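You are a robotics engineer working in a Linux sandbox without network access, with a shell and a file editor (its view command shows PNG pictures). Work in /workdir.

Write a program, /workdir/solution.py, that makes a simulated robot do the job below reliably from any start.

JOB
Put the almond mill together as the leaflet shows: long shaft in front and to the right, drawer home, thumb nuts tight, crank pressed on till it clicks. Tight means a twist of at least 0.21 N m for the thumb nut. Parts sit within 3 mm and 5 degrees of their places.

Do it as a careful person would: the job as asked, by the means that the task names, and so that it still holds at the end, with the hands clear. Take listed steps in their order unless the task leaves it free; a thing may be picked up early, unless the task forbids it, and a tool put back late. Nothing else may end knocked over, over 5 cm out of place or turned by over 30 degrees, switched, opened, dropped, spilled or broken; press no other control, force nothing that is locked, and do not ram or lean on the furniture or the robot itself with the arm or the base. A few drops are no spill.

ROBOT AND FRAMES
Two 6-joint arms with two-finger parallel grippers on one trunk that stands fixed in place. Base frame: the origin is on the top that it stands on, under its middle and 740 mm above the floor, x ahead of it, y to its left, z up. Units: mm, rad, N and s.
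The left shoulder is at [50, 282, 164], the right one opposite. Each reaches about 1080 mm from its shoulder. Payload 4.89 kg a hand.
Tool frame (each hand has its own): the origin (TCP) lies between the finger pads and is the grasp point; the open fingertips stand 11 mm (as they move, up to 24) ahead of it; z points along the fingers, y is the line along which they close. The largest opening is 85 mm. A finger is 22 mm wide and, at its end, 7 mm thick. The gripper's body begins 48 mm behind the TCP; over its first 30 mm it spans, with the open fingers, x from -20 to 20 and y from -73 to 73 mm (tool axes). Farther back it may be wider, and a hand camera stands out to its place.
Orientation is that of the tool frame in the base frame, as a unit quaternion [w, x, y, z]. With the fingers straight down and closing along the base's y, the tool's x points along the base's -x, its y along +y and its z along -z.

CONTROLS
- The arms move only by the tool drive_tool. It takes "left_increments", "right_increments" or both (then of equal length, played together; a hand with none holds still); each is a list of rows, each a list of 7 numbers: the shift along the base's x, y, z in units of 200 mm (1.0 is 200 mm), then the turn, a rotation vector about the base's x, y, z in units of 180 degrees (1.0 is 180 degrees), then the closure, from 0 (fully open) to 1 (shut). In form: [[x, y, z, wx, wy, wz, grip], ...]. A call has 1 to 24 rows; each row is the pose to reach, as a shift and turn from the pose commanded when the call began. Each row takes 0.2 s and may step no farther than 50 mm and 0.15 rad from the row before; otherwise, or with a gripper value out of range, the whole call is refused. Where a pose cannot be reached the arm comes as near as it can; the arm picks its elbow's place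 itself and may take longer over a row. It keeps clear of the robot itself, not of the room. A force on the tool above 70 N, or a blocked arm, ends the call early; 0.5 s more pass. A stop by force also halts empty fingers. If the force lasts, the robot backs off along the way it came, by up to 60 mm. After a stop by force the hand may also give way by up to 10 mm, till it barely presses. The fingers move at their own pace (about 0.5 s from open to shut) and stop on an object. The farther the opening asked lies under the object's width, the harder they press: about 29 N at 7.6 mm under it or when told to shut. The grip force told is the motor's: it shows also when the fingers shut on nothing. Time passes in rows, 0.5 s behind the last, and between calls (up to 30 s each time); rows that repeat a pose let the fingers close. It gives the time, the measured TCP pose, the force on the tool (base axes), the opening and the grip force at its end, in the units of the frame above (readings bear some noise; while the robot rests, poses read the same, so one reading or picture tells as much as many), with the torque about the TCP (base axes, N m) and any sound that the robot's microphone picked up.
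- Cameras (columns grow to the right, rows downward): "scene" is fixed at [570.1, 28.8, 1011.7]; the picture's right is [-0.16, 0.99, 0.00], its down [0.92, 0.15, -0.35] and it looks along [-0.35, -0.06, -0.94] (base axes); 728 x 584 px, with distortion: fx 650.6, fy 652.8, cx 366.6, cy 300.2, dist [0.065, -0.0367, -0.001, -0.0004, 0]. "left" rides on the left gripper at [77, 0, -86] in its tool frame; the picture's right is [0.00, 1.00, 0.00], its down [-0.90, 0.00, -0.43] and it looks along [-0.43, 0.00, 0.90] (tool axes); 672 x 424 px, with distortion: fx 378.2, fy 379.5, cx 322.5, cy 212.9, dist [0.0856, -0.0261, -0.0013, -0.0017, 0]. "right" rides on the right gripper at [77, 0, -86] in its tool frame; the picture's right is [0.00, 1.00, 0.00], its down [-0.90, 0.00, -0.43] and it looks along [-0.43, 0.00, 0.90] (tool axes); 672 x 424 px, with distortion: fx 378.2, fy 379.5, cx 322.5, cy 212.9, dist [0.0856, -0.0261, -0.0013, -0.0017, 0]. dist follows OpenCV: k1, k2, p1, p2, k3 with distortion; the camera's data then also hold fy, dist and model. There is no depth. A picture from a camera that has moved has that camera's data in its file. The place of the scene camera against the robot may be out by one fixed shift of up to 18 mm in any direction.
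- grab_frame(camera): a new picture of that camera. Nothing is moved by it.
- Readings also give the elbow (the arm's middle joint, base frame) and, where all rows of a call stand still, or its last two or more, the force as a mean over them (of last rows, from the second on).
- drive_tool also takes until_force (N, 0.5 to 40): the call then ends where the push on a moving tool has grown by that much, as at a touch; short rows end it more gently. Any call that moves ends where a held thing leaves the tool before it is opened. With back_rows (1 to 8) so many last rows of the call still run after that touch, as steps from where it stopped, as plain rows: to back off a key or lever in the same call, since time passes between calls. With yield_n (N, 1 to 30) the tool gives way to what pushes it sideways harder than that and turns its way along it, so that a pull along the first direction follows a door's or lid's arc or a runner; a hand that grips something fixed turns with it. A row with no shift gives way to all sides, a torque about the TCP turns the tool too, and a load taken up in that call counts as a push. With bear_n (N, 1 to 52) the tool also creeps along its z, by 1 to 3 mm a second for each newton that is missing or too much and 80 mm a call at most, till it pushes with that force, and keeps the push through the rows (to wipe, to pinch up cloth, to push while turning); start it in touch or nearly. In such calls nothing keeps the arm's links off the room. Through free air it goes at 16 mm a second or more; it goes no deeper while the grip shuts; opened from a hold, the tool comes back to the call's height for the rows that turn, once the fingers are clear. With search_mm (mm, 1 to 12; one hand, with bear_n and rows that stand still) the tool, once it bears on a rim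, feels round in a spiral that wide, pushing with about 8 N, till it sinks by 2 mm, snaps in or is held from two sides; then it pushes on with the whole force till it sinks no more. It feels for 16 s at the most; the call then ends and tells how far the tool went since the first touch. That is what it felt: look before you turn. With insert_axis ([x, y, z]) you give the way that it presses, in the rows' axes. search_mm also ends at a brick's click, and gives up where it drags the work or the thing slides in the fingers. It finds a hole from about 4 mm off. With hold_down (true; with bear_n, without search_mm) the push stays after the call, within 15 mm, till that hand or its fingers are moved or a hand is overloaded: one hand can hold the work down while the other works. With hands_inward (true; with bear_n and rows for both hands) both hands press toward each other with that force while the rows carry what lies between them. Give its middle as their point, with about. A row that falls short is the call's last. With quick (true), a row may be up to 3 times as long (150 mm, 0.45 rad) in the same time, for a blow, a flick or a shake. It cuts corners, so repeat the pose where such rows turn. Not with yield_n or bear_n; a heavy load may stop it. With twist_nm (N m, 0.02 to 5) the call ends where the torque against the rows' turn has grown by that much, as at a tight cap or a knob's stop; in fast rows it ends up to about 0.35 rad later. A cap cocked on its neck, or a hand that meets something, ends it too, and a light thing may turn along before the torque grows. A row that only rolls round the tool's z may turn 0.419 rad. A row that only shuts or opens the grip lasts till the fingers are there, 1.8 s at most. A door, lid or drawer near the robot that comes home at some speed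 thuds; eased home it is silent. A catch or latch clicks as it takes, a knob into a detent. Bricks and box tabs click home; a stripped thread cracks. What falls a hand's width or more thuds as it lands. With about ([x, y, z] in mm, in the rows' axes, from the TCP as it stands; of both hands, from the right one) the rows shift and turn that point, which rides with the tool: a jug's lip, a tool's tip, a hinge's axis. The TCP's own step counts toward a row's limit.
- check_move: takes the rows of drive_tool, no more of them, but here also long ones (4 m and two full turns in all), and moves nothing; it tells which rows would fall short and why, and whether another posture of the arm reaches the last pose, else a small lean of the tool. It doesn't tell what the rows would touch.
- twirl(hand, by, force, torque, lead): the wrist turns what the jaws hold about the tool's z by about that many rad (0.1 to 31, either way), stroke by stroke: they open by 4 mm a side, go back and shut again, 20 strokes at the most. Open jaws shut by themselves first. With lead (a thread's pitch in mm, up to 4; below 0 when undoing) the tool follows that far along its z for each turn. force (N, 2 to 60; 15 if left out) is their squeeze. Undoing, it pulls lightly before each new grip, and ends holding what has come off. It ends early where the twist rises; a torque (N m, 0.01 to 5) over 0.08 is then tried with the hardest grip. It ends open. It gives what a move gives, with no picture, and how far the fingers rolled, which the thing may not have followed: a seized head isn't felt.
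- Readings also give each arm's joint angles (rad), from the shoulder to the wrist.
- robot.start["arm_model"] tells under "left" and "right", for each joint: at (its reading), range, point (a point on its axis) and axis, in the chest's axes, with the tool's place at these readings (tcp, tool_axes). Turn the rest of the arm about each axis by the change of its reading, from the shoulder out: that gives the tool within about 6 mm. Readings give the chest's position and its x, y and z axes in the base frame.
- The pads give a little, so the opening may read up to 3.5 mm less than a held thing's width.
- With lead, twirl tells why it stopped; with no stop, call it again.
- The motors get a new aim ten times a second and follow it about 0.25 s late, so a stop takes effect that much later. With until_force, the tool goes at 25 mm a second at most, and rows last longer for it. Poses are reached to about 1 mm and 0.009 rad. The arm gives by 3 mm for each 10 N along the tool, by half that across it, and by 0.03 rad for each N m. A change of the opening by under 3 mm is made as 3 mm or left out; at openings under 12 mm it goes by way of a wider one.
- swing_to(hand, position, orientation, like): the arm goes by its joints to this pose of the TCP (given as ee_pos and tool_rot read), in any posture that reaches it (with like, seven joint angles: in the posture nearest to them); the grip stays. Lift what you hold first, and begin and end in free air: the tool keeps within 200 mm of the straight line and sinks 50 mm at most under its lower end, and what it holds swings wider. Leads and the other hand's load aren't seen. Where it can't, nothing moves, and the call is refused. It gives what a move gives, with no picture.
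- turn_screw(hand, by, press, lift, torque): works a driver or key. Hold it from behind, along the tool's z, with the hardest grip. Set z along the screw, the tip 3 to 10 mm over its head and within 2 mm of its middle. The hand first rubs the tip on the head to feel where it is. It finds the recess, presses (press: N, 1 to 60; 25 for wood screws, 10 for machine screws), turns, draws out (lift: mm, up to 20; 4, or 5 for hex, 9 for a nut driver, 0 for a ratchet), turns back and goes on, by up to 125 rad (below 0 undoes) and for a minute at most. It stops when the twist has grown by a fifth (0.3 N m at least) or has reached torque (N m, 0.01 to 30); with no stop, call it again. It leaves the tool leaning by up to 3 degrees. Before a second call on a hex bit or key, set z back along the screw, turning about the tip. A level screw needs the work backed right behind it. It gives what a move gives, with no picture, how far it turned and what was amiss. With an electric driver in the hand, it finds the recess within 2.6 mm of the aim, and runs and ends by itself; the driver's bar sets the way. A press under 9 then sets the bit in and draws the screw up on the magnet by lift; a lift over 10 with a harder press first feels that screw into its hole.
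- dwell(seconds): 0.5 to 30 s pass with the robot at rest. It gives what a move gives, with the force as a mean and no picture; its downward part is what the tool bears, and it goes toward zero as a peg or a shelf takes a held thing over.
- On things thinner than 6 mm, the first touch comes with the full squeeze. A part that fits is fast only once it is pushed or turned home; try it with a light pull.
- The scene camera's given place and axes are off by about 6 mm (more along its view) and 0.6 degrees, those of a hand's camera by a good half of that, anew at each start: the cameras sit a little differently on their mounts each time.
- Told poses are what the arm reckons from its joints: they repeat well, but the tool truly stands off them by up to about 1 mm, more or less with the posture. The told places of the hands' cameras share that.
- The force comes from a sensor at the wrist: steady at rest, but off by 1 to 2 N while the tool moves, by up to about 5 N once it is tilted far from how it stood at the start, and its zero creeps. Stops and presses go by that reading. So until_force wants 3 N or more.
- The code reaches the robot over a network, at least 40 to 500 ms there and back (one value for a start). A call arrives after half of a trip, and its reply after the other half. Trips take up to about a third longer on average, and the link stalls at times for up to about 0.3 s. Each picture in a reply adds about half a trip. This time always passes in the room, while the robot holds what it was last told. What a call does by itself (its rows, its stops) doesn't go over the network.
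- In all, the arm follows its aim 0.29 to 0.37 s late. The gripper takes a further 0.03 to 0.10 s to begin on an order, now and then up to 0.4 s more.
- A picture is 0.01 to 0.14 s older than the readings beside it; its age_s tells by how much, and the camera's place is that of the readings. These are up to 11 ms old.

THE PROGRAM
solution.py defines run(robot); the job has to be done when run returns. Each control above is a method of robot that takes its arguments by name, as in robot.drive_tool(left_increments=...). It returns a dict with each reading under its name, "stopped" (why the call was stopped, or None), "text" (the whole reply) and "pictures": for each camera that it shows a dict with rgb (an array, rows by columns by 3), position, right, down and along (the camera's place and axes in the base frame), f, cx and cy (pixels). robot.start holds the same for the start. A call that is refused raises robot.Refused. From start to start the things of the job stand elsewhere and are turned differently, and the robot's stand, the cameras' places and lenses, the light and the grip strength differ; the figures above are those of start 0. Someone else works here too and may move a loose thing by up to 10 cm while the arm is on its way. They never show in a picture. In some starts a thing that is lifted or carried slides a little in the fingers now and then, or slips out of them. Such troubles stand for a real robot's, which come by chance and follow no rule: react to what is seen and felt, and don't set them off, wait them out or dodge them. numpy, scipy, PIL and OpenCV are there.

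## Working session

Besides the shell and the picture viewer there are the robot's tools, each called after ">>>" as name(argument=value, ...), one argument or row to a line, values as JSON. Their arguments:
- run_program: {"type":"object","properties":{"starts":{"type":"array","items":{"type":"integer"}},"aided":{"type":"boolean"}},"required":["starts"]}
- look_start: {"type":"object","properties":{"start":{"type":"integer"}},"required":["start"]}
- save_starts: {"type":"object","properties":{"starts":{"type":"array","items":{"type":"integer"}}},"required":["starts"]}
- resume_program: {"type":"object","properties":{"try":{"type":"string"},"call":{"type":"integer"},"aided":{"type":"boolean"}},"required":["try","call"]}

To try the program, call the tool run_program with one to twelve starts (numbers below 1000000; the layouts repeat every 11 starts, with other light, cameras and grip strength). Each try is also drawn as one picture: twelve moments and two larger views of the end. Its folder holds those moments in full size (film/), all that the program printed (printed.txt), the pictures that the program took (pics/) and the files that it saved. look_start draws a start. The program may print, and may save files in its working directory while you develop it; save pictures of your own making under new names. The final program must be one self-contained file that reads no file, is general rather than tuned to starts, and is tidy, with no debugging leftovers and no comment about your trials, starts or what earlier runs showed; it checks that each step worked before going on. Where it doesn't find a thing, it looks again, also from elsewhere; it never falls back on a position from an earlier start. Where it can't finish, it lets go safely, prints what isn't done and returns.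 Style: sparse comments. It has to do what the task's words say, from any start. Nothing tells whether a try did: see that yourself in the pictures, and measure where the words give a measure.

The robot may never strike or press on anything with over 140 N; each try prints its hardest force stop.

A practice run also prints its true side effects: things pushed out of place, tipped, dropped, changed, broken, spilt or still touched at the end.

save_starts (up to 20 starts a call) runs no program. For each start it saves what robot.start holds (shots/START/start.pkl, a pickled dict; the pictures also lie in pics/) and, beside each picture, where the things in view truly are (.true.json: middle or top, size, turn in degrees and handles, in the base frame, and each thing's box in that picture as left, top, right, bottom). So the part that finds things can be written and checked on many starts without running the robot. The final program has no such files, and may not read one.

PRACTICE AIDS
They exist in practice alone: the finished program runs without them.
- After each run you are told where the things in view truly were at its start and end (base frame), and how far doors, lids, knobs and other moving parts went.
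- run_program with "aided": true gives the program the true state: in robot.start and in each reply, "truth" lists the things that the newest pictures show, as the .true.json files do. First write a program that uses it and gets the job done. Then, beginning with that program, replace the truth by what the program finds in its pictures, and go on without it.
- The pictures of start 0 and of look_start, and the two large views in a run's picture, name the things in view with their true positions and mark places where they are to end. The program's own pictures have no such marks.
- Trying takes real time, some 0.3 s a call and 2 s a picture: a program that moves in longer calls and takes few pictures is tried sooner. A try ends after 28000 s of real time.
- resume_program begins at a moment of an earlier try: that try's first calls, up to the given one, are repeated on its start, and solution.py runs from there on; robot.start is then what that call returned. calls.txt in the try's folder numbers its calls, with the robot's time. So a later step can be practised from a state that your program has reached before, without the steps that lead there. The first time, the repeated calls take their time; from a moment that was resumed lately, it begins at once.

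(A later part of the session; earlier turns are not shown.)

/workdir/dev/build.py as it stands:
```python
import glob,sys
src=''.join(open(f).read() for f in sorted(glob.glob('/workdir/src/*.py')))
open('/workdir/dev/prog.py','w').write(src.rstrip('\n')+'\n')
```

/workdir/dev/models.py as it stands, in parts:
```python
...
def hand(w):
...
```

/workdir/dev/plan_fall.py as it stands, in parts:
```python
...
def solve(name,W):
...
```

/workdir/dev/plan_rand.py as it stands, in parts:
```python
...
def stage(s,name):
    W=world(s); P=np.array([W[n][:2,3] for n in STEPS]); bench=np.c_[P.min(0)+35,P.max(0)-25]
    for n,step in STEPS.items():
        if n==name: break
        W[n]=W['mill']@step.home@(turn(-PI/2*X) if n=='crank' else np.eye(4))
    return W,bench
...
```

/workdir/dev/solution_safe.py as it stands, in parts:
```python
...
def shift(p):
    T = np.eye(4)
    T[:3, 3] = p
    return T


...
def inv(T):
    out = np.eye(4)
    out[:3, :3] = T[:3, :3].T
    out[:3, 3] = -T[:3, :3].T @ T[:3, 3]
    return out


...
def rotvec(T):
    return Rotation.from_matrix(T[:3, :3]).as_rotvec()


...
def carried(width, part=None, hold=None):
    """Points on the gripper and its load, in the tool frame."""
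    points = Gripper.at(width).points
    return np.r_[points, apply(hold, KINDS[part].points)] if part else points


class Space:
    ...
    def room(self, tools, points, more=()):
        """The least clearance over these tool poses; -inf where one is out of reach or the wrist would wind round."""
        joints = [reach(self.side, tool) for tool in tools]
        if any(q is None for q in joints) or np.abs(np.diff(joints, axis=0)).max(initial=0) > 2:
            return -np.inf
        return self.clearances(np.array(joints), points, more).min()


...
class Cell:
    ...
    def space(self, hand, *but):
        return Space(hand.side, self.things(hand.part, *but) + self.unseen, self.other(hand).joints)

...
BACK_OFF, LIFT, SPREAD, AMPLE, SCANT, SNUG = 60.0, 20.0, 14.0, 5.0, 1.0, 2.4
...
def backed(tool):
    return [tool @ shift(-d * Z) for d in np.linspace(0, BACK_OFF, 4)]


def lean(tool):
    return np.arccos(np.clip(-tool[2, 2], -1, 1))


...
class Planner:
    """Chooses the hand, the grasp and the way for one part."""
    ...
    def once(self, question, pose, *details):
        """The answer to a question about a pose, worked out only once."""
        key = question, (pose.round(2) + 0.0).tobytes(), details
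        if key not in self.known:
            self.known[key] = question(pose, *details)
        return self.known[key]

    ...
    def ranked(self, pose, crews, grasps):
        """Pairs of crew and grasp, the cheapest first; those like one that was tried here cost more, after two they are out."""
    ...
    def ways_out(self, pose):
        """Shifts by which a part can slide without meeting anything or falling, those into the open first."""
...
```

```bash
cd /workdir && cat src/c_arm.py; cat dev/plan_rand.py
```

```text
# ---------------------------------------------------------------- the arms

INWARD = {'left': -1, 'right': 1}
JOINT_LOW = np.array([-2.96, -1.65, 0.04, -1.15, -2.96, -3.05])
JOINT_HIGH = np.array([2.96, 1.95, 2.86, 4.76, 2.96, 3.05])
UPPER_ARM, FOREARM, SIDE_STEP, WRIST, HAND = 425.0, 392.0, 134.0, 100.0, 242.0
OPEN = 85.0
DOWN = turn(PI * Y)
CAMERA = frame((77, 0, -86), Y, (-0.903, 0, -0.43), (-0.43, 0, 0.903))


def shoulder(hand):
    return np.array([60.0, -420.0 * INWARD[hand], 164.0])


def links(hand, joints):
    """For rows of six joint angles: the arm's links as (from, to, radius), and the tool poses."""
    s, q = INWARD[hand], np.atleast_2d(joints)[:, :, None]
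    ahead = np.cos(q[:, 0]) * X + s * np.sin(q[:, 0]) * Y
    side = s * np.cross(Z, ahead)
    base = shoulder(hand) + 0 * ahead
    elbow = base + UPPER_ARM * (np.sin(q[:, 1]) * ahead + np.cos(q[:, 1]) * Z)
    fore = q[:, 1] + q[:, 2]
    wrist1 = elbow + FOREARM * (np.sin(fore) * ahead + np.cos(fore) * Z) + 7 * side
    wrist2 = wrist1 + (SIDE_STEP - 7) * side
    pitch = fore - q[:, 3]
    neck = np.cos(pitch) * ahead - np.sin(pitch) * Z
    wrist3 = wrist2 + WRIST * neck
    z = np.cos(q[:, 4]) * side - np.sin(q[:, 4]) * (np.sin(pitch) * ahead + np.cos(pitch) * Z)
    x = -np.cos(q[:, 5]) * neck - s * np.sin(q[:, 5]) * np.cross(z, neck)
    tools = np.tile(np.eye(4), (len(q), 1, 1))
    tools[:, :3] = np.stack([x, np.cross(z, x), z, wrist3 + HAND * z], -1)
    return [(base - 164 * Z, base - 140 * Z, 76), (base - 140 * Z, base + 20 * Z, 64), (base, base + 152 * side, 62),
            (base + 138 * side, elbow + 138 * side, 46), (elbow, elbow + 152 * side, 62), (elbow + 7 * side, wrist1, 42),
            (wrist1 - 20 * side, wrist2, 43), (wrist2 - 20 * neck, wrist3, 43), (wrist3 - 20 * z, wrist3 + 135 * z, 42)], tools


def tool_at(hand, joints):
    return links(hand, joints)[1][0]


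def arm_shape(hand, joints):
    rods = []
    for k, (a, b, radius) in enumerate(links(hand, joints)[0]):
        end = 0.8 * radius * unit(b[0] - a[0])
        rods.append(Rod('robot', a[0] - end * (k > 1), b[0] + end * (0 < k < 8), radius - 1))
    return Shape(rods)


def reach(hand, tool):
    """The joint angles for a tool pose, elbow up and wrist unflipped; None if out of range."""
    s, z = INWARD[hand], tool[:3, 2]
    w = tool[:3, 3] - HAND * z - shoulder(hand)
    square = w[0] ** 2 + w[1] ** 2 - SIDE_STEP ** 2
    if square < 50 ** 2:
        return None
    out = np.sqrt(square)
    pan = (np.arctan2(w[1], w[0]) - np.arctan2(s * SIDE_STEP, out) + PI) % (2 * PI) - PI
    c, n = np.cos(pan), np.sin(pan)
    bend = np.arccos(np.clip(s * (c * z[1] - n * z[0]), -1, 1))
    pitch = np.arctan2(-c * z[0] - n * z[1], -z[2])
    neck = np.array([c * np.cos(pitch), n * np.cos(pitch), -np.sin(pitch)])
    u, v = out - WRIST * np.cos(pitch), w[2] + WRIST * np.sin(pitch)
    cosine = (u * u + v * v - UPPER_ARM ** 2 - FOREARM ** 2) / (2 * UPPER_ARM * FOREARM)
    if abs(cosine) > 1:
        return None
    elbow = np.arccos(cosine)
    lift = np.arctan2(u, v) - np.arctan2(FOREARM * np.sin(elbow), UPPER_ARM + FOREARM * cosine)
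    roll = s * np.arctan2(tool[:3, 1] @ neck, -tool[:3, 0] @ neck)
    q = np.array([s * pan, lift, elbow, (lift + elbow - pitch - JOINT_LOW[3]) % (2 * PI) + JOINT_LOW[3], bend, roll])
    return q if within_range(q) else None


def within_range(q):
    return np.all(q > JOINT_LOW + 0.03) and np.all(q < JOINT_HIGH - 0.03) and 0.3 < q[4] < PI - 0.3


def fingertip(width):
    """How far the fingertips stand ahead of the TCP; they advance as they close."""
    return 11.3 + 0.94 * (np.sqrt(57.15 ** 2 - (width / 2 - 5) ** 2) - 43.1)


def pads(width):
    tip = fingertip(width)
    face = ((11, tip - 37.3), (11, tip - 3.2), (8, tip))
    return [Hull('robot', [(k * x, s * (width / 2 + y), z) for k in (-1, 1) for x, z in face for y in (0, 6.4)]) for s in (-1, 1)]


OPEN_PADS = Shape(pads(OPEN + 0.8), step=2)


class Gripper:
    """The fingers, their linkage and the camera at one opening, in the tool frame."""
    made = {}

    def __init__(self, width):
        tip, half = fingertip(width), width / 2
        solids = pads(width)
        for s in (-1, 1):
            def profile(*points):
                return [(s * (half + y), tip + z) for y, z in points]
            knuckle = (s * (62 + 0.08 * width), -62 - 0.3 * width)
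            solids += [slab('robot', (-7.6, 7.6), profile((6, -7), (11, -7), (12.8, -12), (12.8, -37), (1, -37))),
                       slab('robot', (-7.6, 7.6), profile((1, -37), (14, -37), (26, -47), (1, -52))),
                       slab('robot', (-13.5, 13.5), profile((22, -45), (28, -46), (32, -52)) + [knuckle, (s * 30, -90)]),
                       slab('robot', (-19.5, 19.5), profile((2, -41), (13, -41), (15, -48)) + [(s * 19, -82), (s * 6, -82)])]
        self.fingers = Shape(solids)
        self.whole = Shape(solids + [
            Rod('robot', -142 * Z, -68 * Z, 38), box('robot', (-20, 20), (-38, 38), (-70, -52)),
            box('robot', (-54, -30), (-19, 19), (-150, -82)), Rod('robot', (35, 0, -140), (80, 0, -100), 8),
            Hull('robot', apply(CAMERA, np.array(list(product((-15, 15), (-15, 15), (-27, 3))), float)))])
        self.points = self.whole.skin(10)

    @classmethod
    def at(cls, width):
        key = int(round(min(max(width, 0), OPEN)))
        if key not in cls.made:
            cls.made[key] = cls(float(key))
        return cls.made[key]


def link_distance(link, points):
    a, b, radius = link
    d = (b - a)[:, None]
    share = np.clip(((points - a[:, None]) * d).sum(-1) / (d * d).sum(-1), 0, 1)
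    return norm(points - a[:, None] - share[..., None] * d, axis=-1) - radius


def link_balls(arm):
    points, radii = [], []
    for a, b, radius in arm:
        n = int(norm(b[0] - a[0]) / radius) + 2
        points.append(a[:, None] + np.linspace(0, 1, n)[:, None] * (b - a)[:, None])
        radii += [radius] * n
    return np.concatenate(points, 1), np.array(radii)


import sys; sys.path.insert(0,'/workdir/dev')
from mock import *
import prog,time
hands=[Hand(s) for s in INWARD]
def desc(m):
    return f"{m.crew.hand.side[0]} r{m.room:.1f} t{np.degrees(lean(m.pose@m.grasp.tool)):.0f}"+(f" s{np.degrees(lean(m.seat@m.grasp.tool)):.0f}" if m.seat is not None else f" ->{m.spot[:2,3].round()} tip{np.degrees(tipping(m.spot)):.0f}")
def stage(s,name):
    W=world(s); P=np.array([W[n][:2,3] for n in STEPS]); bench=np.c_[P.min(0)+35,P.max(0)-25]
    for n,step in STEPS.items():
        if n==name: break
        W[n]=W['mill']@step.home@(turn(-PI/2*X) if n=='crank' else np.eye(4))
    return W,bench
def solve(name,W,bench):
    o=''
    for k in range(4):
        try: m=Planner(name,W,hands,[]).plan(W[name]); m.pose=W[name]
        except NoWay: return False,o+'NONE'
        o+=desc(m)+' '
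        if m.seat is not None: return True,o
        W[name]=m.spot
        if name.endswith('nut') and .1<tipping(m.spot)<3:
            r=NUT.rests[2 if tipping(m.spot)<1.27 else 3].pose; z=m.spot[:3,2]
            W[name]=shift(m.spot[:3,3]*(1,1,0))@turn((np.arctan2(z[1],z[0])+PI/2)*Z)@r
    return False,o+'LOOP'
def moved(W,name,rng,rests):
    kind=KINDS[name]; others=[(KINDS[n].shape,p) for n,p in W.items() if n!=name and not('roller' in name and n=='roller rest')]+POST+[(arm_shape(s,np.array([0,0,1.5,1.5,1.5,0])),np.eye(4)) for s in INWARD]
    if 'roller' in name: others.append((KINDS['roller rest'].shape,W['roller rest']))
    for _ in range(300):
        a=rng.uniform(0,2*PI); d=rng.uniform(30,100)
        rest=kind.rests[rng.integers(len(kind.rests)) if rests else 0].pose if 'roller' not in name else KINDS['short roller'].rests[1].pose
        pose=shift(W[name][:3,3]*(1,1,0)+d*np.array([np.cos(a),np.sin(a),0]))@turn(rng.uniform(-PI,PI)*Z if rests else rotvec(W[name])+rng.normal(0,.2)*Z)@rest
        P=apply(pose,kind.shape.skin(6))
        if P[:,0].min()>-50 and min(sh.distance(apply(inv(p),P)).min() for sh,p in others)>8: return pose
if __name__=='__main__':
    rng=np.random.default_rng(int(sys.argv[1])); rests=int(sys.argv[2]); names=eval(sys.argv[4]) if len(sys.argv)>4 else list(STEPS); T0=time.time(); n=0; bad=0
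    while time.time()-T0<float(sys.argv[3]):
        s=int(rng.integers(11)); name=names[n%len(names)]; W,bench=stage(s,name); pose=moved(W,name,rng,rests); n+=1
        if pose is None: continue
        W[name]=pose; t=time.time(); ok,o=solve(name,W,bench); bad+=not ok
        if not ok or time.time()-t>12 or len(sys.argv)>5: print(s,name,pose[:2,3].round(),round(np.degrees(np.arctan2(pose[1,0],pose[0,0]))),'tip',round(np.degrees(tipping(pose))),o,'%.0fs'%(time.time()-t),flush=True)
    print('cases',n,'bad',bad)
```

```bash
cd /workdir && cat src/e_motion.py
```

```text
# ---------------------------------------------------------------- moving

ROOM = np.array([[-280.0, -760.0, -2.5], [570.0, 760.0, 1500.0]])
KERBS = [(Shape([box('unseen', (-300, 600), (s * 520, s * 800), (0, 140)),
                 box('unseen', (130, 600), (s * 440, s * 800), (0, 60)),
                 box('unseen', (330, 600), (s * 440, s * 800), (0, 290))]), np.eye(4)) for s in (-1, 1)]
COLLARS = [(Shape([Rod('unseen', 28 * Z, 88 * Z, 100)]), shift(shoulder(side) * (1, 1, 0))) for side in INWARD]
LEVERS = np.array([500.0, 500.0, 420.0, 260.0, 260.0, 100.0])
MARGIN, ARM_MARGIN, HUB = 14.0, 22.0, 69.0
ROW_MM, ROW_RAD, ROWS = 40.0, 0.12, 24
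GUARDED = 'the arm keeps clear of the robot'


class NoWay(Failed):
    """The arm cannot get there."""


class Lost(Failed):
    """A part is nowhere to be seen."""


def between(a, b, step):
    return np.linspace(a, b, int(np.abs(b - a) @ LEVERS / step) + 2)


def carried(width, part=None, hold=None):
    """Points on the gripper and its load, in the tool frame."""
    points = Gripper.at(width).points
    return np.r_[points, apply(hold, KINDS[part].points)] if part else points


class Space:
    """What one arm has to keep clear of: the room, the things, itself and the idle arm."""

    def __init__(self, side, things, idle_joints):
        self.side = side
        self.idle, tools = links(next(s for s in INWARD if s != side), idle_joints)
        self.things = things + POST + KERBS + [(Gripper.at(OPEN).whole, tools[0])]

    def clearances(self, joints, points, more=()):
        """For each row of joint angles, how near the arm and these points of the tool come to things, and to the arms.

        The links are known less well than the tool, so their distances count for less.
        """
        arm, tools = links(self.side, joints)
        balls, radii = link_balls(arm[3:])
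        tips = points @ tools[:, :3, :3].transpose(0, 2, 1) + tools[:, None, :3, 3]
        spots, sizes = np.concatenate([balls, tips], 1), np.r_[radii, np.zeros(len(points))]
        limit = np.minimum(np.minimum(spots - ROOM[0], ROOM[1] - spots).min(2), sizes + 3 * MARGIN)
        room = nearness(spots, [*self.things, *more], limit)
        upper, flange, tool = (part.min(1) for part in np.split(room - sizes, [len(link_balls(arm[3:8])[1]), len(radii)], 1))
        wrist, wrist_radii = link_balls(arm[6:])
        arms = [(link_distance(link, balls) - radii).min(1) for link in self.idle]
        arms += [(link_distance(link, wrist) - wrist_radii).min(1) - 11 for link in arm[:3]]
        arms += [link_distance(link, tips[:, ::4]).min(1) for link in arm[:6]]
        arms += [link_distance(link, tips[:, ::4]).min(1) - 8 for link in self.idle]
        arms += [norm(tips - hub[:, None], axis=2).min(1) - HUB for hub, _, _ in arm[2:4]]
        things = [np.maximum(upper - 18, upper / 3 - 3), flange - 6, tool, nearness(tips, COLLARS, 3 * MARGIN).min(1)]
        return np.array([np.min(things, 0), np.min(arms, 0) - ARM_MARGIN])

    def room(self, tools, points, more=()):
        """The least clearance over these tool poses; -inf where one is out of reach or the wrist would wind round."""
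        joints = [reach(self.side, tool) for tool in tools]
        if any(q is None for q in joints) or np.abs(np.diff(joints, axis=0)).max(initial=0) > 2:
            return -np.inf
        return self.clearances(np.array(joints), points, more).min()


class Hand:
    """One arm: its readings, its camera's mount, and the part it holds with that part's pose in the tool frame."""

    def __init__(self, side):
        self.side, self.closure, self.mount = side, 0.0, np.eye(4)
        self.part = self.hold = self.span = self.support = None

    def read(self, reply):
        self.tool = shift(reply[self.side + '_ee_pos'])
        self.tool[:3, :3] = Rotation.from_quat(np.roll(reply[self.side + '_tool_rot'], -1)).as_matrix()
        self.joints = np.delete(np.array(reply[self.side + '_joint angles'], float), 2)
        self.width = float(reply[self.side + '_gripper_width'])
        self.force = np.array(reply[self.side + '_contact_force'], float)
        self.torque = np.array(reply[self.side + '_wrist_torque'], float)

    def mirrored(self, point):
        """A point given for the left side, on this hand's side."""
        return np.array(point, float) * (1, -INWARD[self.side], 1)

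    def rows(self, poses):
        """The argument that takes the tool through these poses."""
        moves = [np.r_[(pose - self.tool)[:3, 3] / 200, rotvec(pose @ inv(self.tool)) / PI, self.closure] for pose in poses]
        return {self.side + '_increments': np.array(moves).tolist()}

    def parked(self, park):
        return shift(self.mirrored(park)) @ DOWN

    def body(self, own_view=False):
        gripper = Gripper.at(self.width)
        return [(arm_shape(self.side, self.joints), np.eye(4)), (gripper.fingers if own_view else gripper.whole, self.tool)]


class Cell:
    """The robot among the things it knows of."""

    def __init__(self, robot):
        self.robot, self.poses, self.done = robot, {}, []
        self.hands = [Hand(side) for side in INWARD]
        self.unseen = [(Shape([box('unseen', (250, 700), (-350, 350), (0, 270))]), np.eye(4))]
        self.tried, self.retreat, self.origin = [], None, None
        self.note(robot.start)

    def note(self, reply):
        for hand in self.hands:
            hand.read(reply)
            if hand.part:
                self.poses[hand.part] = hand.tool @ hand.hold
        return reply

    def other(self, hand):
        return self.hands[hand is self.hands[0]]

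    def things(self, *but):
        return [(KINDS[name].shape, pose) for name, pose in self.poses.items() if name not in but]

    def space(self, hand, *but):
        return Space(hand.side, self.things(hand.part, *but) + self.unseen, self.other(hand).joints)

    def view(self, hand=None):
        """A new picture from a hand's camera, or from the scene camera."""
        camera = hand.side if hand else 'scene'
        blockers = POST + [part for h in self.hands for part in h.body(h is hand)]
        return View(self.robot.grab_frame(camera=camera)['pictures'][camera], blockers, hand.mount if hand else np.eye(4))

    def lose(self, hand):
        """Takes the part that has left a hand to lie straight below, clear of the fingers; returns its name."""
        name, hand.part = hand.part, None
        shape, fingers = KINDS[name].shape, apply(hand.tool, carried(hand.width))
        while (above(apply(self.poses[name], shape.middle[None]), self.things(name))[0] > 22
               or shape.distance(apply(inv(self.poses[name]), fingers)).min() < 3):
            self.poses[name] = shift(-5 * Z) @ self.poses[name]
        return name

    def drive(self, hand, poses, **options):
        """Takes the tool through these poses; returns why it was stopped, or None."""
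        for first in range(0, len(poses), ROWS):
            try:
                self.reply = self.note(self.robot.drive_tool(**hand.rows(poses[first:first + ROWS]), **options))
            except self.robot.Refused as refusal:
                raise Failed(f'a move was refused: {refusal}') from refusal
            if hand.part and (hand.width < 0.5 * hand.span or 'left the tool' in str(self.reply['stopped'])):
                raise Failed(f'the {self.lose(hand)} slipped out of the hand')
            if self.reply['stopped']:
                return self.reply['stopped']
            if 'out of reach' in self.reply['text']:
                return GUARDED
        return None

    def line(self, hand, goal, step=20.0, **options):
        far, angle = gap(hand.tool, goal)
        count = int(max(far / step, angle / ROW_RAD * ROW_MM / max(step, 20))) + 1
        return self.drive(hand, [blend(hand.tool, goal, (k + 1) / count) for k in range(count)], **options)

    def grip(self, hand, width):
        hand.closure = float(np.clip(1 - width / OPEN, 0, 1))
        self.drive(hand, [hand.tool])

    def route(self, hand, goal):
        """Joint angles through which the arm gets to the goal's with room to spare: two trees grow till they meet."""
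        space, points = self.space(hand), carried(hand.width, hand.part, hand.hold)
        ends = np.array([hand.joints, goal])
        at_ends, end_tools = space.clearances(ends, points), links(hand.side, ends)[1]
        if space.clearances(goal, carried(hand.width)).min() < -1:
            raise NoWay(f'the {hand.side} hand has no room there')

        def free(joints, margin):
            away = norm(links(hand.side, joints)[1][:, None, :3, 3] - end_tools[:, :3, 3], axis=2)
            near_ends = (at_ends[:, None] - 1 + 0.05 * np.maximum(away - 25, 0)).min(2)
            need = np.minimum(near_ends, np.clip(near_ends.min(0), 1, np.array(margin)[:, None]))
            return np.all(space.clearances(joints, points) >= need, axis=0)

        def targets(count):
            yield goal
            for height, tool in product(range(30, 240, 30), end_tools):
                yield reach(hand.side, shift(height * Z) @ tool)
            rng = np.random.default_rng(count)
            for scatter in np.linspace(60, 300, count):
                tool = tool_at(hand.side, ends[0] + np.clip(rng.uniform(-0.3, 1.3), 0, 1) * (goal - ends[0]))
                offset = scatter * rng.uniform(0.2, 1) * (0.6 * rng.normal(size=3) + 0.5 * Z)
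                yield reach(hand.side, shift(offset) @ tool @ turn(rng.normal(size=3) * scatter / 1000))

        def grow(paths, target, margin):
            path = min(paths, key=lambda p: norm((p[-1] - target) * LEVERS))
            way = between(path[-1], target, 12)
            blocked = np.flatnonzero(~free(way, margin))
            if not len(blocked):
                paths.append(path + [target])
                return paths[-1]
            if blocked[0] > 3:
                paths.append(path + [way[blocked[0] - 3]])
            return None

        def shortened(path, margin):
            corners = [path[0]]
            while len(path) > 1:
                k = next(k for k in range(len(path) - 1, 0, -1) if k == 1 or free(between(path[0], path[k], 12), margin).all())
                path = path[k:]
                corners.append(path[0])
            return corners

        for *margin, count in ((MARGIN, MARGIN, 50), (10, 7, 60), (5.5, 2.5, 200)):
            trees = [[[end]] for end in ends]
            for target in targets(count):
                there, back = (grow(tree, target, margin) for tree in trees) if target is not None else (None, None)
                if there and back:
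                    log(*(('route', margin) if margin[0] < MARGIN else ()))
                    return shortened(there + back[-2::-1], margin)
        raise NoWay(f'the {hand.side} arm has no free way')

    def step_clear(self, hand):
        """Takes the roomiest short step that the arm's own guard allows."""
        space, points = self.space(hand), carried(hand.width, hand.part, hand.hold)
        ways = unit(np.array([way for way in product((-1, 0, 1), repeat=3) if any(way)]))
        steps = [[shift(far * way) @ hand.tool for far in (8, 16, 32)] for way in ways]
        for room, step in sorted(((space.room(step, points), step) for step in steps), key=lambda s: -s[0]):
            if room > 0 and 'fall short' not in self.robot.check_move(**hand.rows(step))['text']:
                log('step clear', (step[-1] - hand.tool)[:3, 3], room)
                self.drive(hand, step)
                return

    def way_to(self, hand, goal):
        """Evenly paced tool poses along a route."""
        joints = reach(hand.side, goal)
        if joints is None:
            raise NoWay(f'the {hand.side} arm cannot reach that far')
        corners, poses = self.route(hand, joints), []
        for a, b in zip(corners, corners[1:]):
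            tools = links(hand.side, between(a, b, 3))[1]
            effort = np.cumsum([0] + [np.max(np.divide(gap(A, B), (ROW_MM, ROW_RAD))) for A, B in zip(tools, tools[1:])])
            paces = np.r_[0.4, np.ones(int(effort[-1])), 0.4]
            poses += [tools[k] for k in np.searchsorted(effort, np.cumsum(paces) / paces.sum() * effort[-1] - 1e-9)]
        first, last = hand.tool[:3, 3] - tool_at(hand.side, corners[0])[:3, 3], goal[:3, 3] - poses[-1][:3, 3]
        return [shift(offset) @ pose for offset, pose in zip(np.linspace(first, last, len(poses)), poses)]

    def travel(self, hand, goal):
        for _ in range(3):
            stopped = self.drive(hand, self.way_to(hand, goal))
            if stopped != GUARDED:
                break
            self.step_clear(hand)
        if stopped or gap(hand.tool, goal)[0] > 8:
            raise Failed(f'the {hand.side} arm was held up: {stopped}')
```

```bash
cd /workdir && python3 dev/build.py && cat > dev/case117.py <<'EOF'
import sys; sys.path.insert(0,'/workdir/dev')
from plan_fall import *
W,_=stage(7,'second nut')
print('mill',W['mill'][:3,3].round(1),np.degrees(rotvec(W['mill'])).round(1))
pose=shift((127,-22,8))
print('in mill frame',(inv(W['mill'])@pose)[:3,3].round(1))
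W['second nut']=pose
pl=Planner('second nut',W,hands,[])
print('ways out',[o.round() for o in pl.ways_out(pose)[:6]])
rooms=[]
for cost,crew,grasp in pl.ranked(pose,pl.crews[:2],pl.step.grasps+pl.step.spare):
    tool=pose@grasp.tool
    f=pl.once(pl.room_for_fingers,pose,grasp)
    if f>-3:
        r=crew.space.room(backed(tool),carried(grasp.width+SPREAD),[(pl.kind.shape,pose)])
        rooms.append((round(min(r,f),1),round(f,1),round(r,1),crew.hand.side,round(np.degrees(lean(tool))),tool[:3,2].round(2),tool[:3,1].round(2)))
for r in sorted(rooms,key=lambda r:-r[0])[:12]: print(r)
print('best for fingers'); 
for r in sorted(rooms,key=lambda r:-r[1])[:8]: print(r)
t=time.time(); print(solve('second nut',W),time.time()-t)
EOF
OMP_NUM_THREADS=1 timeout 500 python3 dev/case117.py
```

```text
mill [213.4   9.8  -0. ] [ -0.    0.  -90.1]
in mill frame [ 31.9 -86.3   8. ]
ways out [array([-46., -19.,   0.]), array([-42., -17.,   0.]), array([-35., -35.,   0.]), array([-37., -15.,   0.]), array([-35.,   0.,   0.]), array([-40.,   0.,   0.])]
(np.float64(-1.6), np.float64(-1.6), np.float64(-1.6), 'right', 15, array([ 0.18, -0.18, -0.97]), array([0.71, 0.71, 0.  ]))
(np.float64(-1.6), np.float64(-1.6), np.float64(-1.6), 'left', 15, array([ 0.18, -0.18, -0.97]), array([0.71, 0.71, 0.  ]))
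(np.float64(-2.0), np.float64(-2.0), np.float64(-2.0), 'right', 15, array([ 0.18, -0.18, -0.97]), array([-0.71, -0.71,  0.  ]))
(np.float64(-2.0), np.float64(-2.0), np.float64(-2.0), 'left', 15, array([ 0.18, -0.18, -0.97]), array([-0.71, -0.71,  0.  ]))
(np.float64(-2.1), np.float64(-2.1), np.float64(-2.1), 'right', 15, array([ 0.18, -0.18, -0.97]), array([0.71, 0.71, 0.  ]))
(np.float64(-2.1), np.float64(-2.1), np.float64(-2.1), 'right', 15, array([ 0.18, -0.18, -0.97]), array([-0.71, -0.71,  0.  ]))
(np.float64(-2.1), np.float64(-2.1), np.float64(-2.1), 'left', 15, array([ 0.18, -0.18, -0.97]), array([0.71, 0.71, 0.  ]))
(np.float64(-2.1), np.float64(-2.1), np.float64(-2.1), 'left', 15, array([ 0.18, -0.18, -0.97]), array([-0.71, -0.71,  0.  ]))
(np.float64(-2.2), np.float64(-2.2), np.float64(-2.2), 'right', 15, array([ 0.25,  0.07, -0.97]), array([-0.26,  0.97, -0.  ]))
(np.float64(-2.2), np.float64(-2.2), np.float64(-2.2), 'left', 15, array([ 0.25,  0.07, -0.97]), array([-0.26,  0.97, -0.  ]))
(np.float64(-2.5), np.float64(-2.5), np.float64(-2.5), 'left', 30, array([ 0.13,  0.48, -0.87]), array([ 0.97, -0.26, -0.  ]))
(np.float64(-2.9), np.float64(-2.9), np.float64(-2.9), 'right', 15, array([ 0.22, -0.13, -0.97]), array([-0.5 , -0.87,  0.  ]))
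best for fingers
(-inf, np.float64(3.4), -inf, 'right', 60, array([ 0.43,  0.75, -0.5 ]), array([ 0.87, -0.5 , -0.  ]))
(np.float64(-51.8), np.float64(3.4), np.float64(-51.8), 'left', 60, array([ 0.43,  0.75, -0.5 ]), array([ 0.87, -0.5 , -0.  ]))
(-inf, np.float64(2.2), -inf, 'right', 45, array([ 0.35,  0.61, -0.71]), array([-0.87,  0.5 ,  0.  ]))
(-inf, np.float64(2.2), -inf, 'right', 45, array([ 0.35,  0.61, -0.71]), array([ 0.87, -0.5 , -0.  ]))
(np.float64(-65.2), np.float64(2.2), np.float64(-65.2), 'left', 45, array([ 0.35,  0.61, -0.71]), array([-0.87,  0.5 ,  0.  ]))
(np.float64(-65.2), np.float64(2.2), np.float64(-65.2), 'left', 45, array([ 0.35,  0.61, -0.71]), array([ 0.87, -0.5 , -0.  ]))
(-inf, np.float64(1.7), -inf, 'right', 60, array([ 0.43,  0.75, -0.5 ]), array([ 0.87, -0.5 , -0.  ]))
(np.float64(-50.0), np.float64(1.7), np.float64(-50.0), 'left', 60, array([ 0.43,  0.75, -0.5 ]), array([ 0.87, -0.5 , -0.  ]))
(True, 'drag [-46. -19.] r3.9 t55 | r r5.0 t15 s15 w28 | ') 25.179240226745605
```

```bash
cd /workdir && cat dev/replay.py; echo ------; cat dev/harness.py; echo ------; cat dev/driver_r107.py; echo -----; cat dev/driver_plain.py; echo ----; cat dev/build.py; ls runs/064_start117/pics | tail -30; tail -12 runs/064_start117/calls.txt
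```

```text
import sys; sys.path.insert(0,'/workdir/dev')
from shots import *
def state(run,tag,n):
    import glob
    d=pickle.load(open(glob.glob(f'/workdir/runs/{run}*/state_{tag}.pkl')[0],'rb')); sh=shots(run)
    class R: pass
    r=R(); r.start=sh[n][2]; job=Job(r); job.__dict__.update(d['extra'])
    for h,x in zip(job.hands,d['hands']): h.mount=x['mount']
    return job,sh
def view_of(job,s):
    job.note(s[2]); hand=next((h for h in job.hands if h.side==s[0]),None)
    return View(s[1],POST+[p for h in job.hands for p in h.body(h is hand)],hand.mount if hand else np.eye(4))
def nearest(job,hand,q,pts,but=()):
    arm,T=links(hand.side,q); out=[]; named=[(n,KINDS[n].shape,p) for n,p in job.poses.items() if n not in but]+[(f'post{i}',*p) for i,p in enumerate(POST)]+[('kerb',*k) for k in KERBS]
    for k,l in enumerate(arm[3:],3):
        b,r=link_balls([l]); out+=[((s.distance(apply(inv(p),b[0]))-r).min(),f'link{k}',n) for n,s,p in named]
    P=apply(T[0],pts)
    for n,s,p in named:
        D=s.distance(apply(inv(p),P)); out.append((D.min(),f'tool{pts[D.argmin()].round()}',n))
    w,wr=link_balls(arm[6:])
    out+=[(link_distance(l,P[None]).min()-22,'tool',f'own{k}') for k,l in enumerate(arm[:6])]+[((link_distance(l,w)-wr).min()-33,'wrist',f'own{k}') for k,l in enumerate(arm[:3])]
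    return [(round(float(d),1),a,b) for d,a,b in sorted(out)[:3]]
------
import sys,pickle,os; sys.path.insert(0,'/workdir/dev')
import numpy as np
np.set_printoptions(precision=2,suppress=True,linewidth=170,legacy='1.25')
import prog
from prog import *
class Spy:
    """counts calls, keeps pictures"""
    def __init__(s,robot,n=0): s.r=robot; s.n=n; s.start=robot.start; s.Refused=robot.Refused; s.last=robot.start; s.shots=[]; s.keys=set(robot.start)|{'stopped','text','pictures','fingers rolled','strokes'}
    def __getattr__(s,k):
        f=getattr(s.r,k)
        def g(**a):
            s.n+=1; r=f(**a)
            if k=='grab_frame': s.shots.append((a['camera'],r['pictures'][a['camera']],{k:v for k,v in s.last.items() if k!='pictures'},s.n))
            elif 'left_ee_pos' in r: s.last=r
            if r.get('stopped') and 'as much as was asked' not in r['stopped']: prog.log(f'  [{s.n}] {k} stopped:',r['stopped'])
            extra={x:r[x] for x in r if x not in s.keys and 'mean' not in x and 'allow' not in x and 'stopped in row' not in x}
            if extra and k!='grab_frame': prog.log(f'  [{s.n}] extra',extra)
            return r
        return g
LOG=[]
def quiet(job):
    def log(*w):
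        if not w: return
        t=f'{job.robot.n:4d} '+' '.join(str(x) for x in w); LOG.append(t); open('log.txt','a').write(t+'\n')
    prog.log=log
def save(job,tag):
    pickle.dump(dict(n=job.robot.n,extra={k:v for k,v in job.__dict__.items() if k in('poses','unseen','done','bench','origin','seated')},hands=[h.__dict__ for h in job.hands]),open(f'state_{tag}.pkl','wb')); prog.log('== state',tag,'call',job.robot.n,'t',job.robot.last.get('time_s'))
def load(robot,run,tag):
    import glob
    d=pickle.load(open(glob.glob(f'/workdir/runs/{run}*/state_{tag}.pkl')[0],'rb'))
    job=Job(Spy(robot,d['n'])); job.__dict__.update(d['extra'])
    for h,x in zip(job.hands,d['hands']): h.__dict__.update(x)
    job.note(robot.start); return job
def finish(job): pickle.dump(job.robot.shots,open('log.pkl','wb'))

def steps(job,names):
    quiet(job)
    try:
        for name in names:
            job.install(name); save(job,name.replace(' ','_'))
    finally: finish(job)
def start_no():
    return int(os.getcwd().split('start')[-1].split('_')[0])

def full(robot,drop=(),late=False,run=None):
    import traceback
    spy=Spy(robot); box=[]
    init=Job.__init__; inst=Job.install; surv=Job.survey
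    def i(self,r): init(self,r); box.append(self); quiet(self)
    def ins(self,name): inst(self,name); save(self,name.replace(' ','_'))
    def sv(self): surv(self); save(self,'survey')
    Job.__init__,Job.install,Job.survey=i,ins,sv
    def pr(*a): print(*a); prog.log('PRINT',*a)
    prog.print=pr
    rng=np.random.default_rng(start_no()); todo=list(drop); drv=Job.drive
    def drive(self,hand,poses,**o):
        if hand.part in todo and sys._getframe(1).f_code.co_name=='travel' and sys._getframe(2).f_code.co_name=='seat':
            todo.remove(hand.part); k=max(2,int(len(poses)*(rng.uniform(.75,1) if late else rng.uniform(.1,1))))
            prog.log('INJECT',hand.part,k,len(poses)); name=hand.part
            drv(self,hand,poses[:k-1]); hand.part=None; hand.closure=max(0,1-(hand.width+25)/85); drv(self,hand,[poses[k-1]]*3)
            hand.part=name; hand.closure=1.0; return drv(self,hand,[hand.tool])
        return drv(self,hand,poses,**o)
    Job.drive=drive
    try: (run or prog.run)(spy)
    finally: finish(box[0])
------
import sys; sys.path.insert(0,'/workdir/dev')
from harness import *
def run(robot):
    job=Job(Spy(robot,121)); quiet(job)
    prog.print=lambda *a:(print(*a),prog.log('PRINT',*a))
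    for h in job.hands: h.closure=1.0 if h.width<1 else 1-h.width/85
    try:
        for h in job.hands:
            job.line(h,shift(80*Z)@h.tool); job.grip(h,85)
        job.find=lambda n:None; job.tell_ends=lambda *n:None
        job.survey(); del job.find, job.tell_ends
        for n in ('drawer','long roller','short roller'):
            job.poses[n]=job.poses['mill']@STEPS[n].home; job.done.append(n)
        job.grip(job.hands[0],0)
        job.poses['hopper']=shift((255,215,0))@turn(1.0*Z)
        save(job,'pre')
        t=np.array([255,215,28.])
        for k in range(3): job.spot('hopper',t+k*np.array([-20,20,0]),[job.poses['hopper']],270)
    finally: finish(job); print('\n'.join(l[:150] for l in LOG if '  mill' not in l and '  held' not in l))
-----
import sys; sys.path.insert(0,'/workdir/dev')
from harness import full
def run(robot):
    full(robot)
----
import glob,sys
src=''.join(open(f).read() for f in sorted(glob.glob('/workdir/src/*.py')))
open('/workdir/dev/prog.py','w').write(src.rstrip('\n')+'\n')
451_right.json
451_right.png
453_right.json
453_right.png
455_right.json
455_right.png
457_right.json
457_right.png
459_right.json
459_right.png
462_right.json
462_right.png
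464_right.json
464_right.png
466_right.json
466_right.png
468_right.json
468_right.png
470_right.json
470_right.png
472_right.json
472_right.png
474_right.json
474_right.png
476_right.json
476_right.png
478_right.json
478_right.png
482_right.json
482_right.png
421 1026.2 s drive_tool
422 1026.3 s grab_frame
423 1034.7 s drive_tool
424 1034.8 s grab_frame
425 1039.8 s drive_tool
426 1039.9 s grab_frame
427 1045.6 s drive_tool
428 1045.7 s grab_frame
429 1058.4 s drive_tool
430 1059.7 s drive_tool
431 1059.8 s grab_frame
432 1070.1 s drive_tool
```

```bash
cd /workdir && cat src/g_look.py
```

```text
# ---------------------------------------------------------------- looking for things

SURVEYS = ((((330, 190, 410), (170, 60, 0)), ((300, 200, 410), (240, 220, 0))),
           (((360, 130, 450), (100, 0, 0)), ((230, 230, 450), (300, 0, 0))))
SWEEP = list(product((60, 230, 400), (-300, -110, 110, 300), [20]))
ENDS = {'drawer': brass_knob, 'long roller': long_shaft}
SURE, PLAIN = 0.4, 0.72


def lookalikes(name, pose):
    """The turns after which a part looks nearly the same; the drawer on its side may also be open either way."""
    on_side = name == 'drawer' and abs(pose[2, 2]) < 0.5
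    return yaws(2) + [yaw @ shift(41.4 * Z) @ turn(PI * Y) for yaw in yaws(2) if on_side]


class Scout(Cell):
    """Finds the things with the hands' cameras."""

    def park(self, hand, pose=None):
        pose = hand.parked(PARKS[0]) if pose is None else pose
        if gap(hand.tool, pose)[0] > 20:
            try:
                self.travel(hand, pose)
            except NoWay:
                self.travel(self.other(hand), self.other(hand).parked(PARKS[1]))
                self.travel(hand, pose)

    def vantages(self, hand, target, distance, leans, slant):
        """Tool poses in free air from which the hand's camera sees the target, the nearest first."""
        space, found = self.space(hand), []
        screens = POST + self.other(hand).body()
        mill = [(KINDS['mill'].shape, self.poses['mill'])]
        screens += mill if nearness(target[None], mill, 20)[0] > 15 else []
        for tilt, bearing in product(np.radians(leans), yaws(12)):
            eye = target + distance * apply(bearing @ turn(tilt * Y), Z)
            for roll in yaws(8):
                tool = aim(eye, target, apply(bearing @ roll, X)) @ inv(CAMERA)
                joints = reach(hand.side, tool) if lean(tool) < slant else None
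                if joints is None or space.clearances(joints, carried(hand.width)).min() < MARGIN + 4:
                    continue
                if not any(shape.hides(apply(inv(pose), eye), apply(inv(pose), target[None]), -12)[0]
                           for shape, pose in screens + [(arm_shape(hand.side, joints), np.eye(4))]):
                    found.append((norm((joints - hand.joints) * LEVERS), tool))
        return [tool for _, tool in sorted(found, key=lambda f: f[0])]

    def tour(self, hand, target, count, distance=270, leans=(10, 30, 50), slant=PI / 3):
        """Pictures of a target from unlike sides."""
        self.park(self.other(hand))
        tools, visited = self.vantages(hand, target, distance, leans, slant), []
        for _ in range(min(len(tools), count + 3)):
            tools.sort(key=lambda tool: -min([gap(tool, v)[1] for v in visited] + [1.6]))
            try:
                self.travel(hand, tools.pop(0))
            except Failed:
                continue
            visited.append(hand.tool)
            yield self.view(hand)
            if len(visited) == count:
                return

    def nearest_first(self, point):
        return sorted(self.hands, key=lambda hand: norm(point - shoulder(hand.side)))

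    def sights(self, target, count, distance=270):
        """Pictures of a target, so many from one hand and then from the other."""
        for hand in self.nearest_first(target):
            yield from self.tour(hand, target, count, distance)

    def find_mill(self):
        shots = []
        for survey in SURVEYS:
            for eye, target in survey:
                for hand in self.hands:
                    self.travel(hand, aim(hand.mirrored(eye), hand.mirrored(target), -X) @ inv(CAMERA))
                shots += [(hand, self.view(hand)) for hand in self.hands]
            mill, support = search_mill([view for _, view in shots])
            log('mill', mill[:3, 3], support)
            if support > 0.25:
                self.poses['mill'] = mill
                return shots
        raise Failed('the mill was not found')

    def survey(self):
        shots = self.find_mill()
        views, mill = [view for _, view in shots], self.poses['mill']
        leaflet = search_leaflet(mill, views + [self.view()])
        if leaflet is None:
            self.unseen = [(Shape([box('unseen', (-330, 330), (150, 400), (0, 270))]), mill)]
        else:
            self.poses['leaflet'], self.unseen = leaflet, []
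        for hand in self.hands:
            own = [view for h, view in shots if h is hand]
            own += self.tour(hand, apply(mill, 70 * Z), 3, 250, (15, 25), 0.3)
            hand.mount, self.poses['mill'] = calibrate(own, hand.tool, self.poses['mill'])
            log('mount', hand.side, hand.mount[:3, 3], 'mill', self.poses['mill'][:3, 3])
            for view in own:
                view.camera = view.told @ hand.mount
        names = ('drawer', 'short roller', 'long roller', 'hopper', 'lid', 'roller rest', 'crank', 'first nut', 'second nut')
        for name in names:
            kind = KINDS[name.replace('long', 'short')]
            pose, support = search(kind.shape, kind.rests[0], views, self.things(), AREA)
            log('search', name, None if pose is None else (pose[:3, 3], round(np.degrees(rotvec(pose)[2]))), round(support, 2))
            if support > SURE:
                self.poses[name] = pose
        for name in names:
            if name in STEPS and name not in self.poses:
                self.find(name)
        self.tell_ends('long roller', 'short roller')
        self.tell_ends('drawer')

    def spot(self, name, target, guesses, distance):
        """Takes pictures of a place and searches them for a part, however it lies; it may have fallen into its seat."""
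        kind, views = KINDS[name.replace('long', 'short')], list(islice(self.sights(target, 3, distance), 3))
        area = [(c - 0.6 * distance, c + 0.6 * distance) for c in target[:2]]
        seat = self.poses['mill'] @ STEPS[name].seats[0]
        guesses = guesses + [seat] * bool(norm(seat[:3, 3] - target) < 0.6 * distance)
        pose, support = search_fallen(kind, views, self.things(name), area, guesses) if len(views) > 1 else (None, 0)
        log('spot', name, target, len(views), None if pose is None else (apply(pose, kind.shape.middle), round(np.degrees(tipping(pose))), round(kind.shape.lowest(pose), 1)), round(support, 2))
        return pose, support

    def find(self, name):
        """Looks for a part where it was last, then all over the table; in doubt, again from nearer."""
        shape, last = KINDS[name].shape, [self.poses[name]] if name in self.poses else []
        targets = [np.array(place, float) for place in SWEEP] + [apply(self.poses['mill'], 140 * Z)]
        for pose in last:
            middle = apply(pose, shape.middle)
            targets = [middle] + sorted(targets, key=lambda target: norm((target - middle)[:2]))
        for target in targets:
            pose, support = self.spot(name, target, last, 270)
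            if support > SURE / 2 and (support < PLAIN or norm(pose[:3, 3] - target) > 80):
                pose, support = self.spot(name, apply(pose, shape.middle), [pose], min(160 + 2 * shape.radius, 270))
            if support > SURE + 0.05:
                self.poses[name] = pose
                return
        raise Lost(f'the {name} was not found')

    def tell_ends(self, *names):
        """Makes sure which of these like parts is the first one named, and which way round it lies."""
        shape, others = KINDS[names[0].replace('long', 'short')].shape, self.things(*names)
        parts, views, support = [self.poses[name] for name in names], [], np.zeros(2)
        turns = lookalikes(names[0], parts[0])
        for view in self.sights(np.mean([part[:3, 3] for part in parts], 0), 3):
            views.append(view)
            parts = [fit(shape, part, views, others, (3, 3, 1, 1e-4, 1e-4, 0.03), slack=SLACK)[0] for part in parts]
            ends = [part @ way for part in parts for way in turns]
            support = np.array([ENDS[names[0]](end, views, others + [(shape, part) for part in parts]) for end in ends])
            log('ends', names[0], np.round(support, 2))
            if support.max() > max(SURE, 1.8 * np.sort(support)[-2]):
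                break
        if support.max() < max(0.25, 1.2 * np.sort(support)[-2]):
            raise Failed(f'the ends of the {names[0]} could not be told apart')
        del parts[support.argmax() // len(turns)]
        self.poses.update(zip(names, [ends[support.argmax()]] + parts))

    def find_again(self, name):
        self.find(name)
        if name in ENDS:
            self.tell_ends(name)
```

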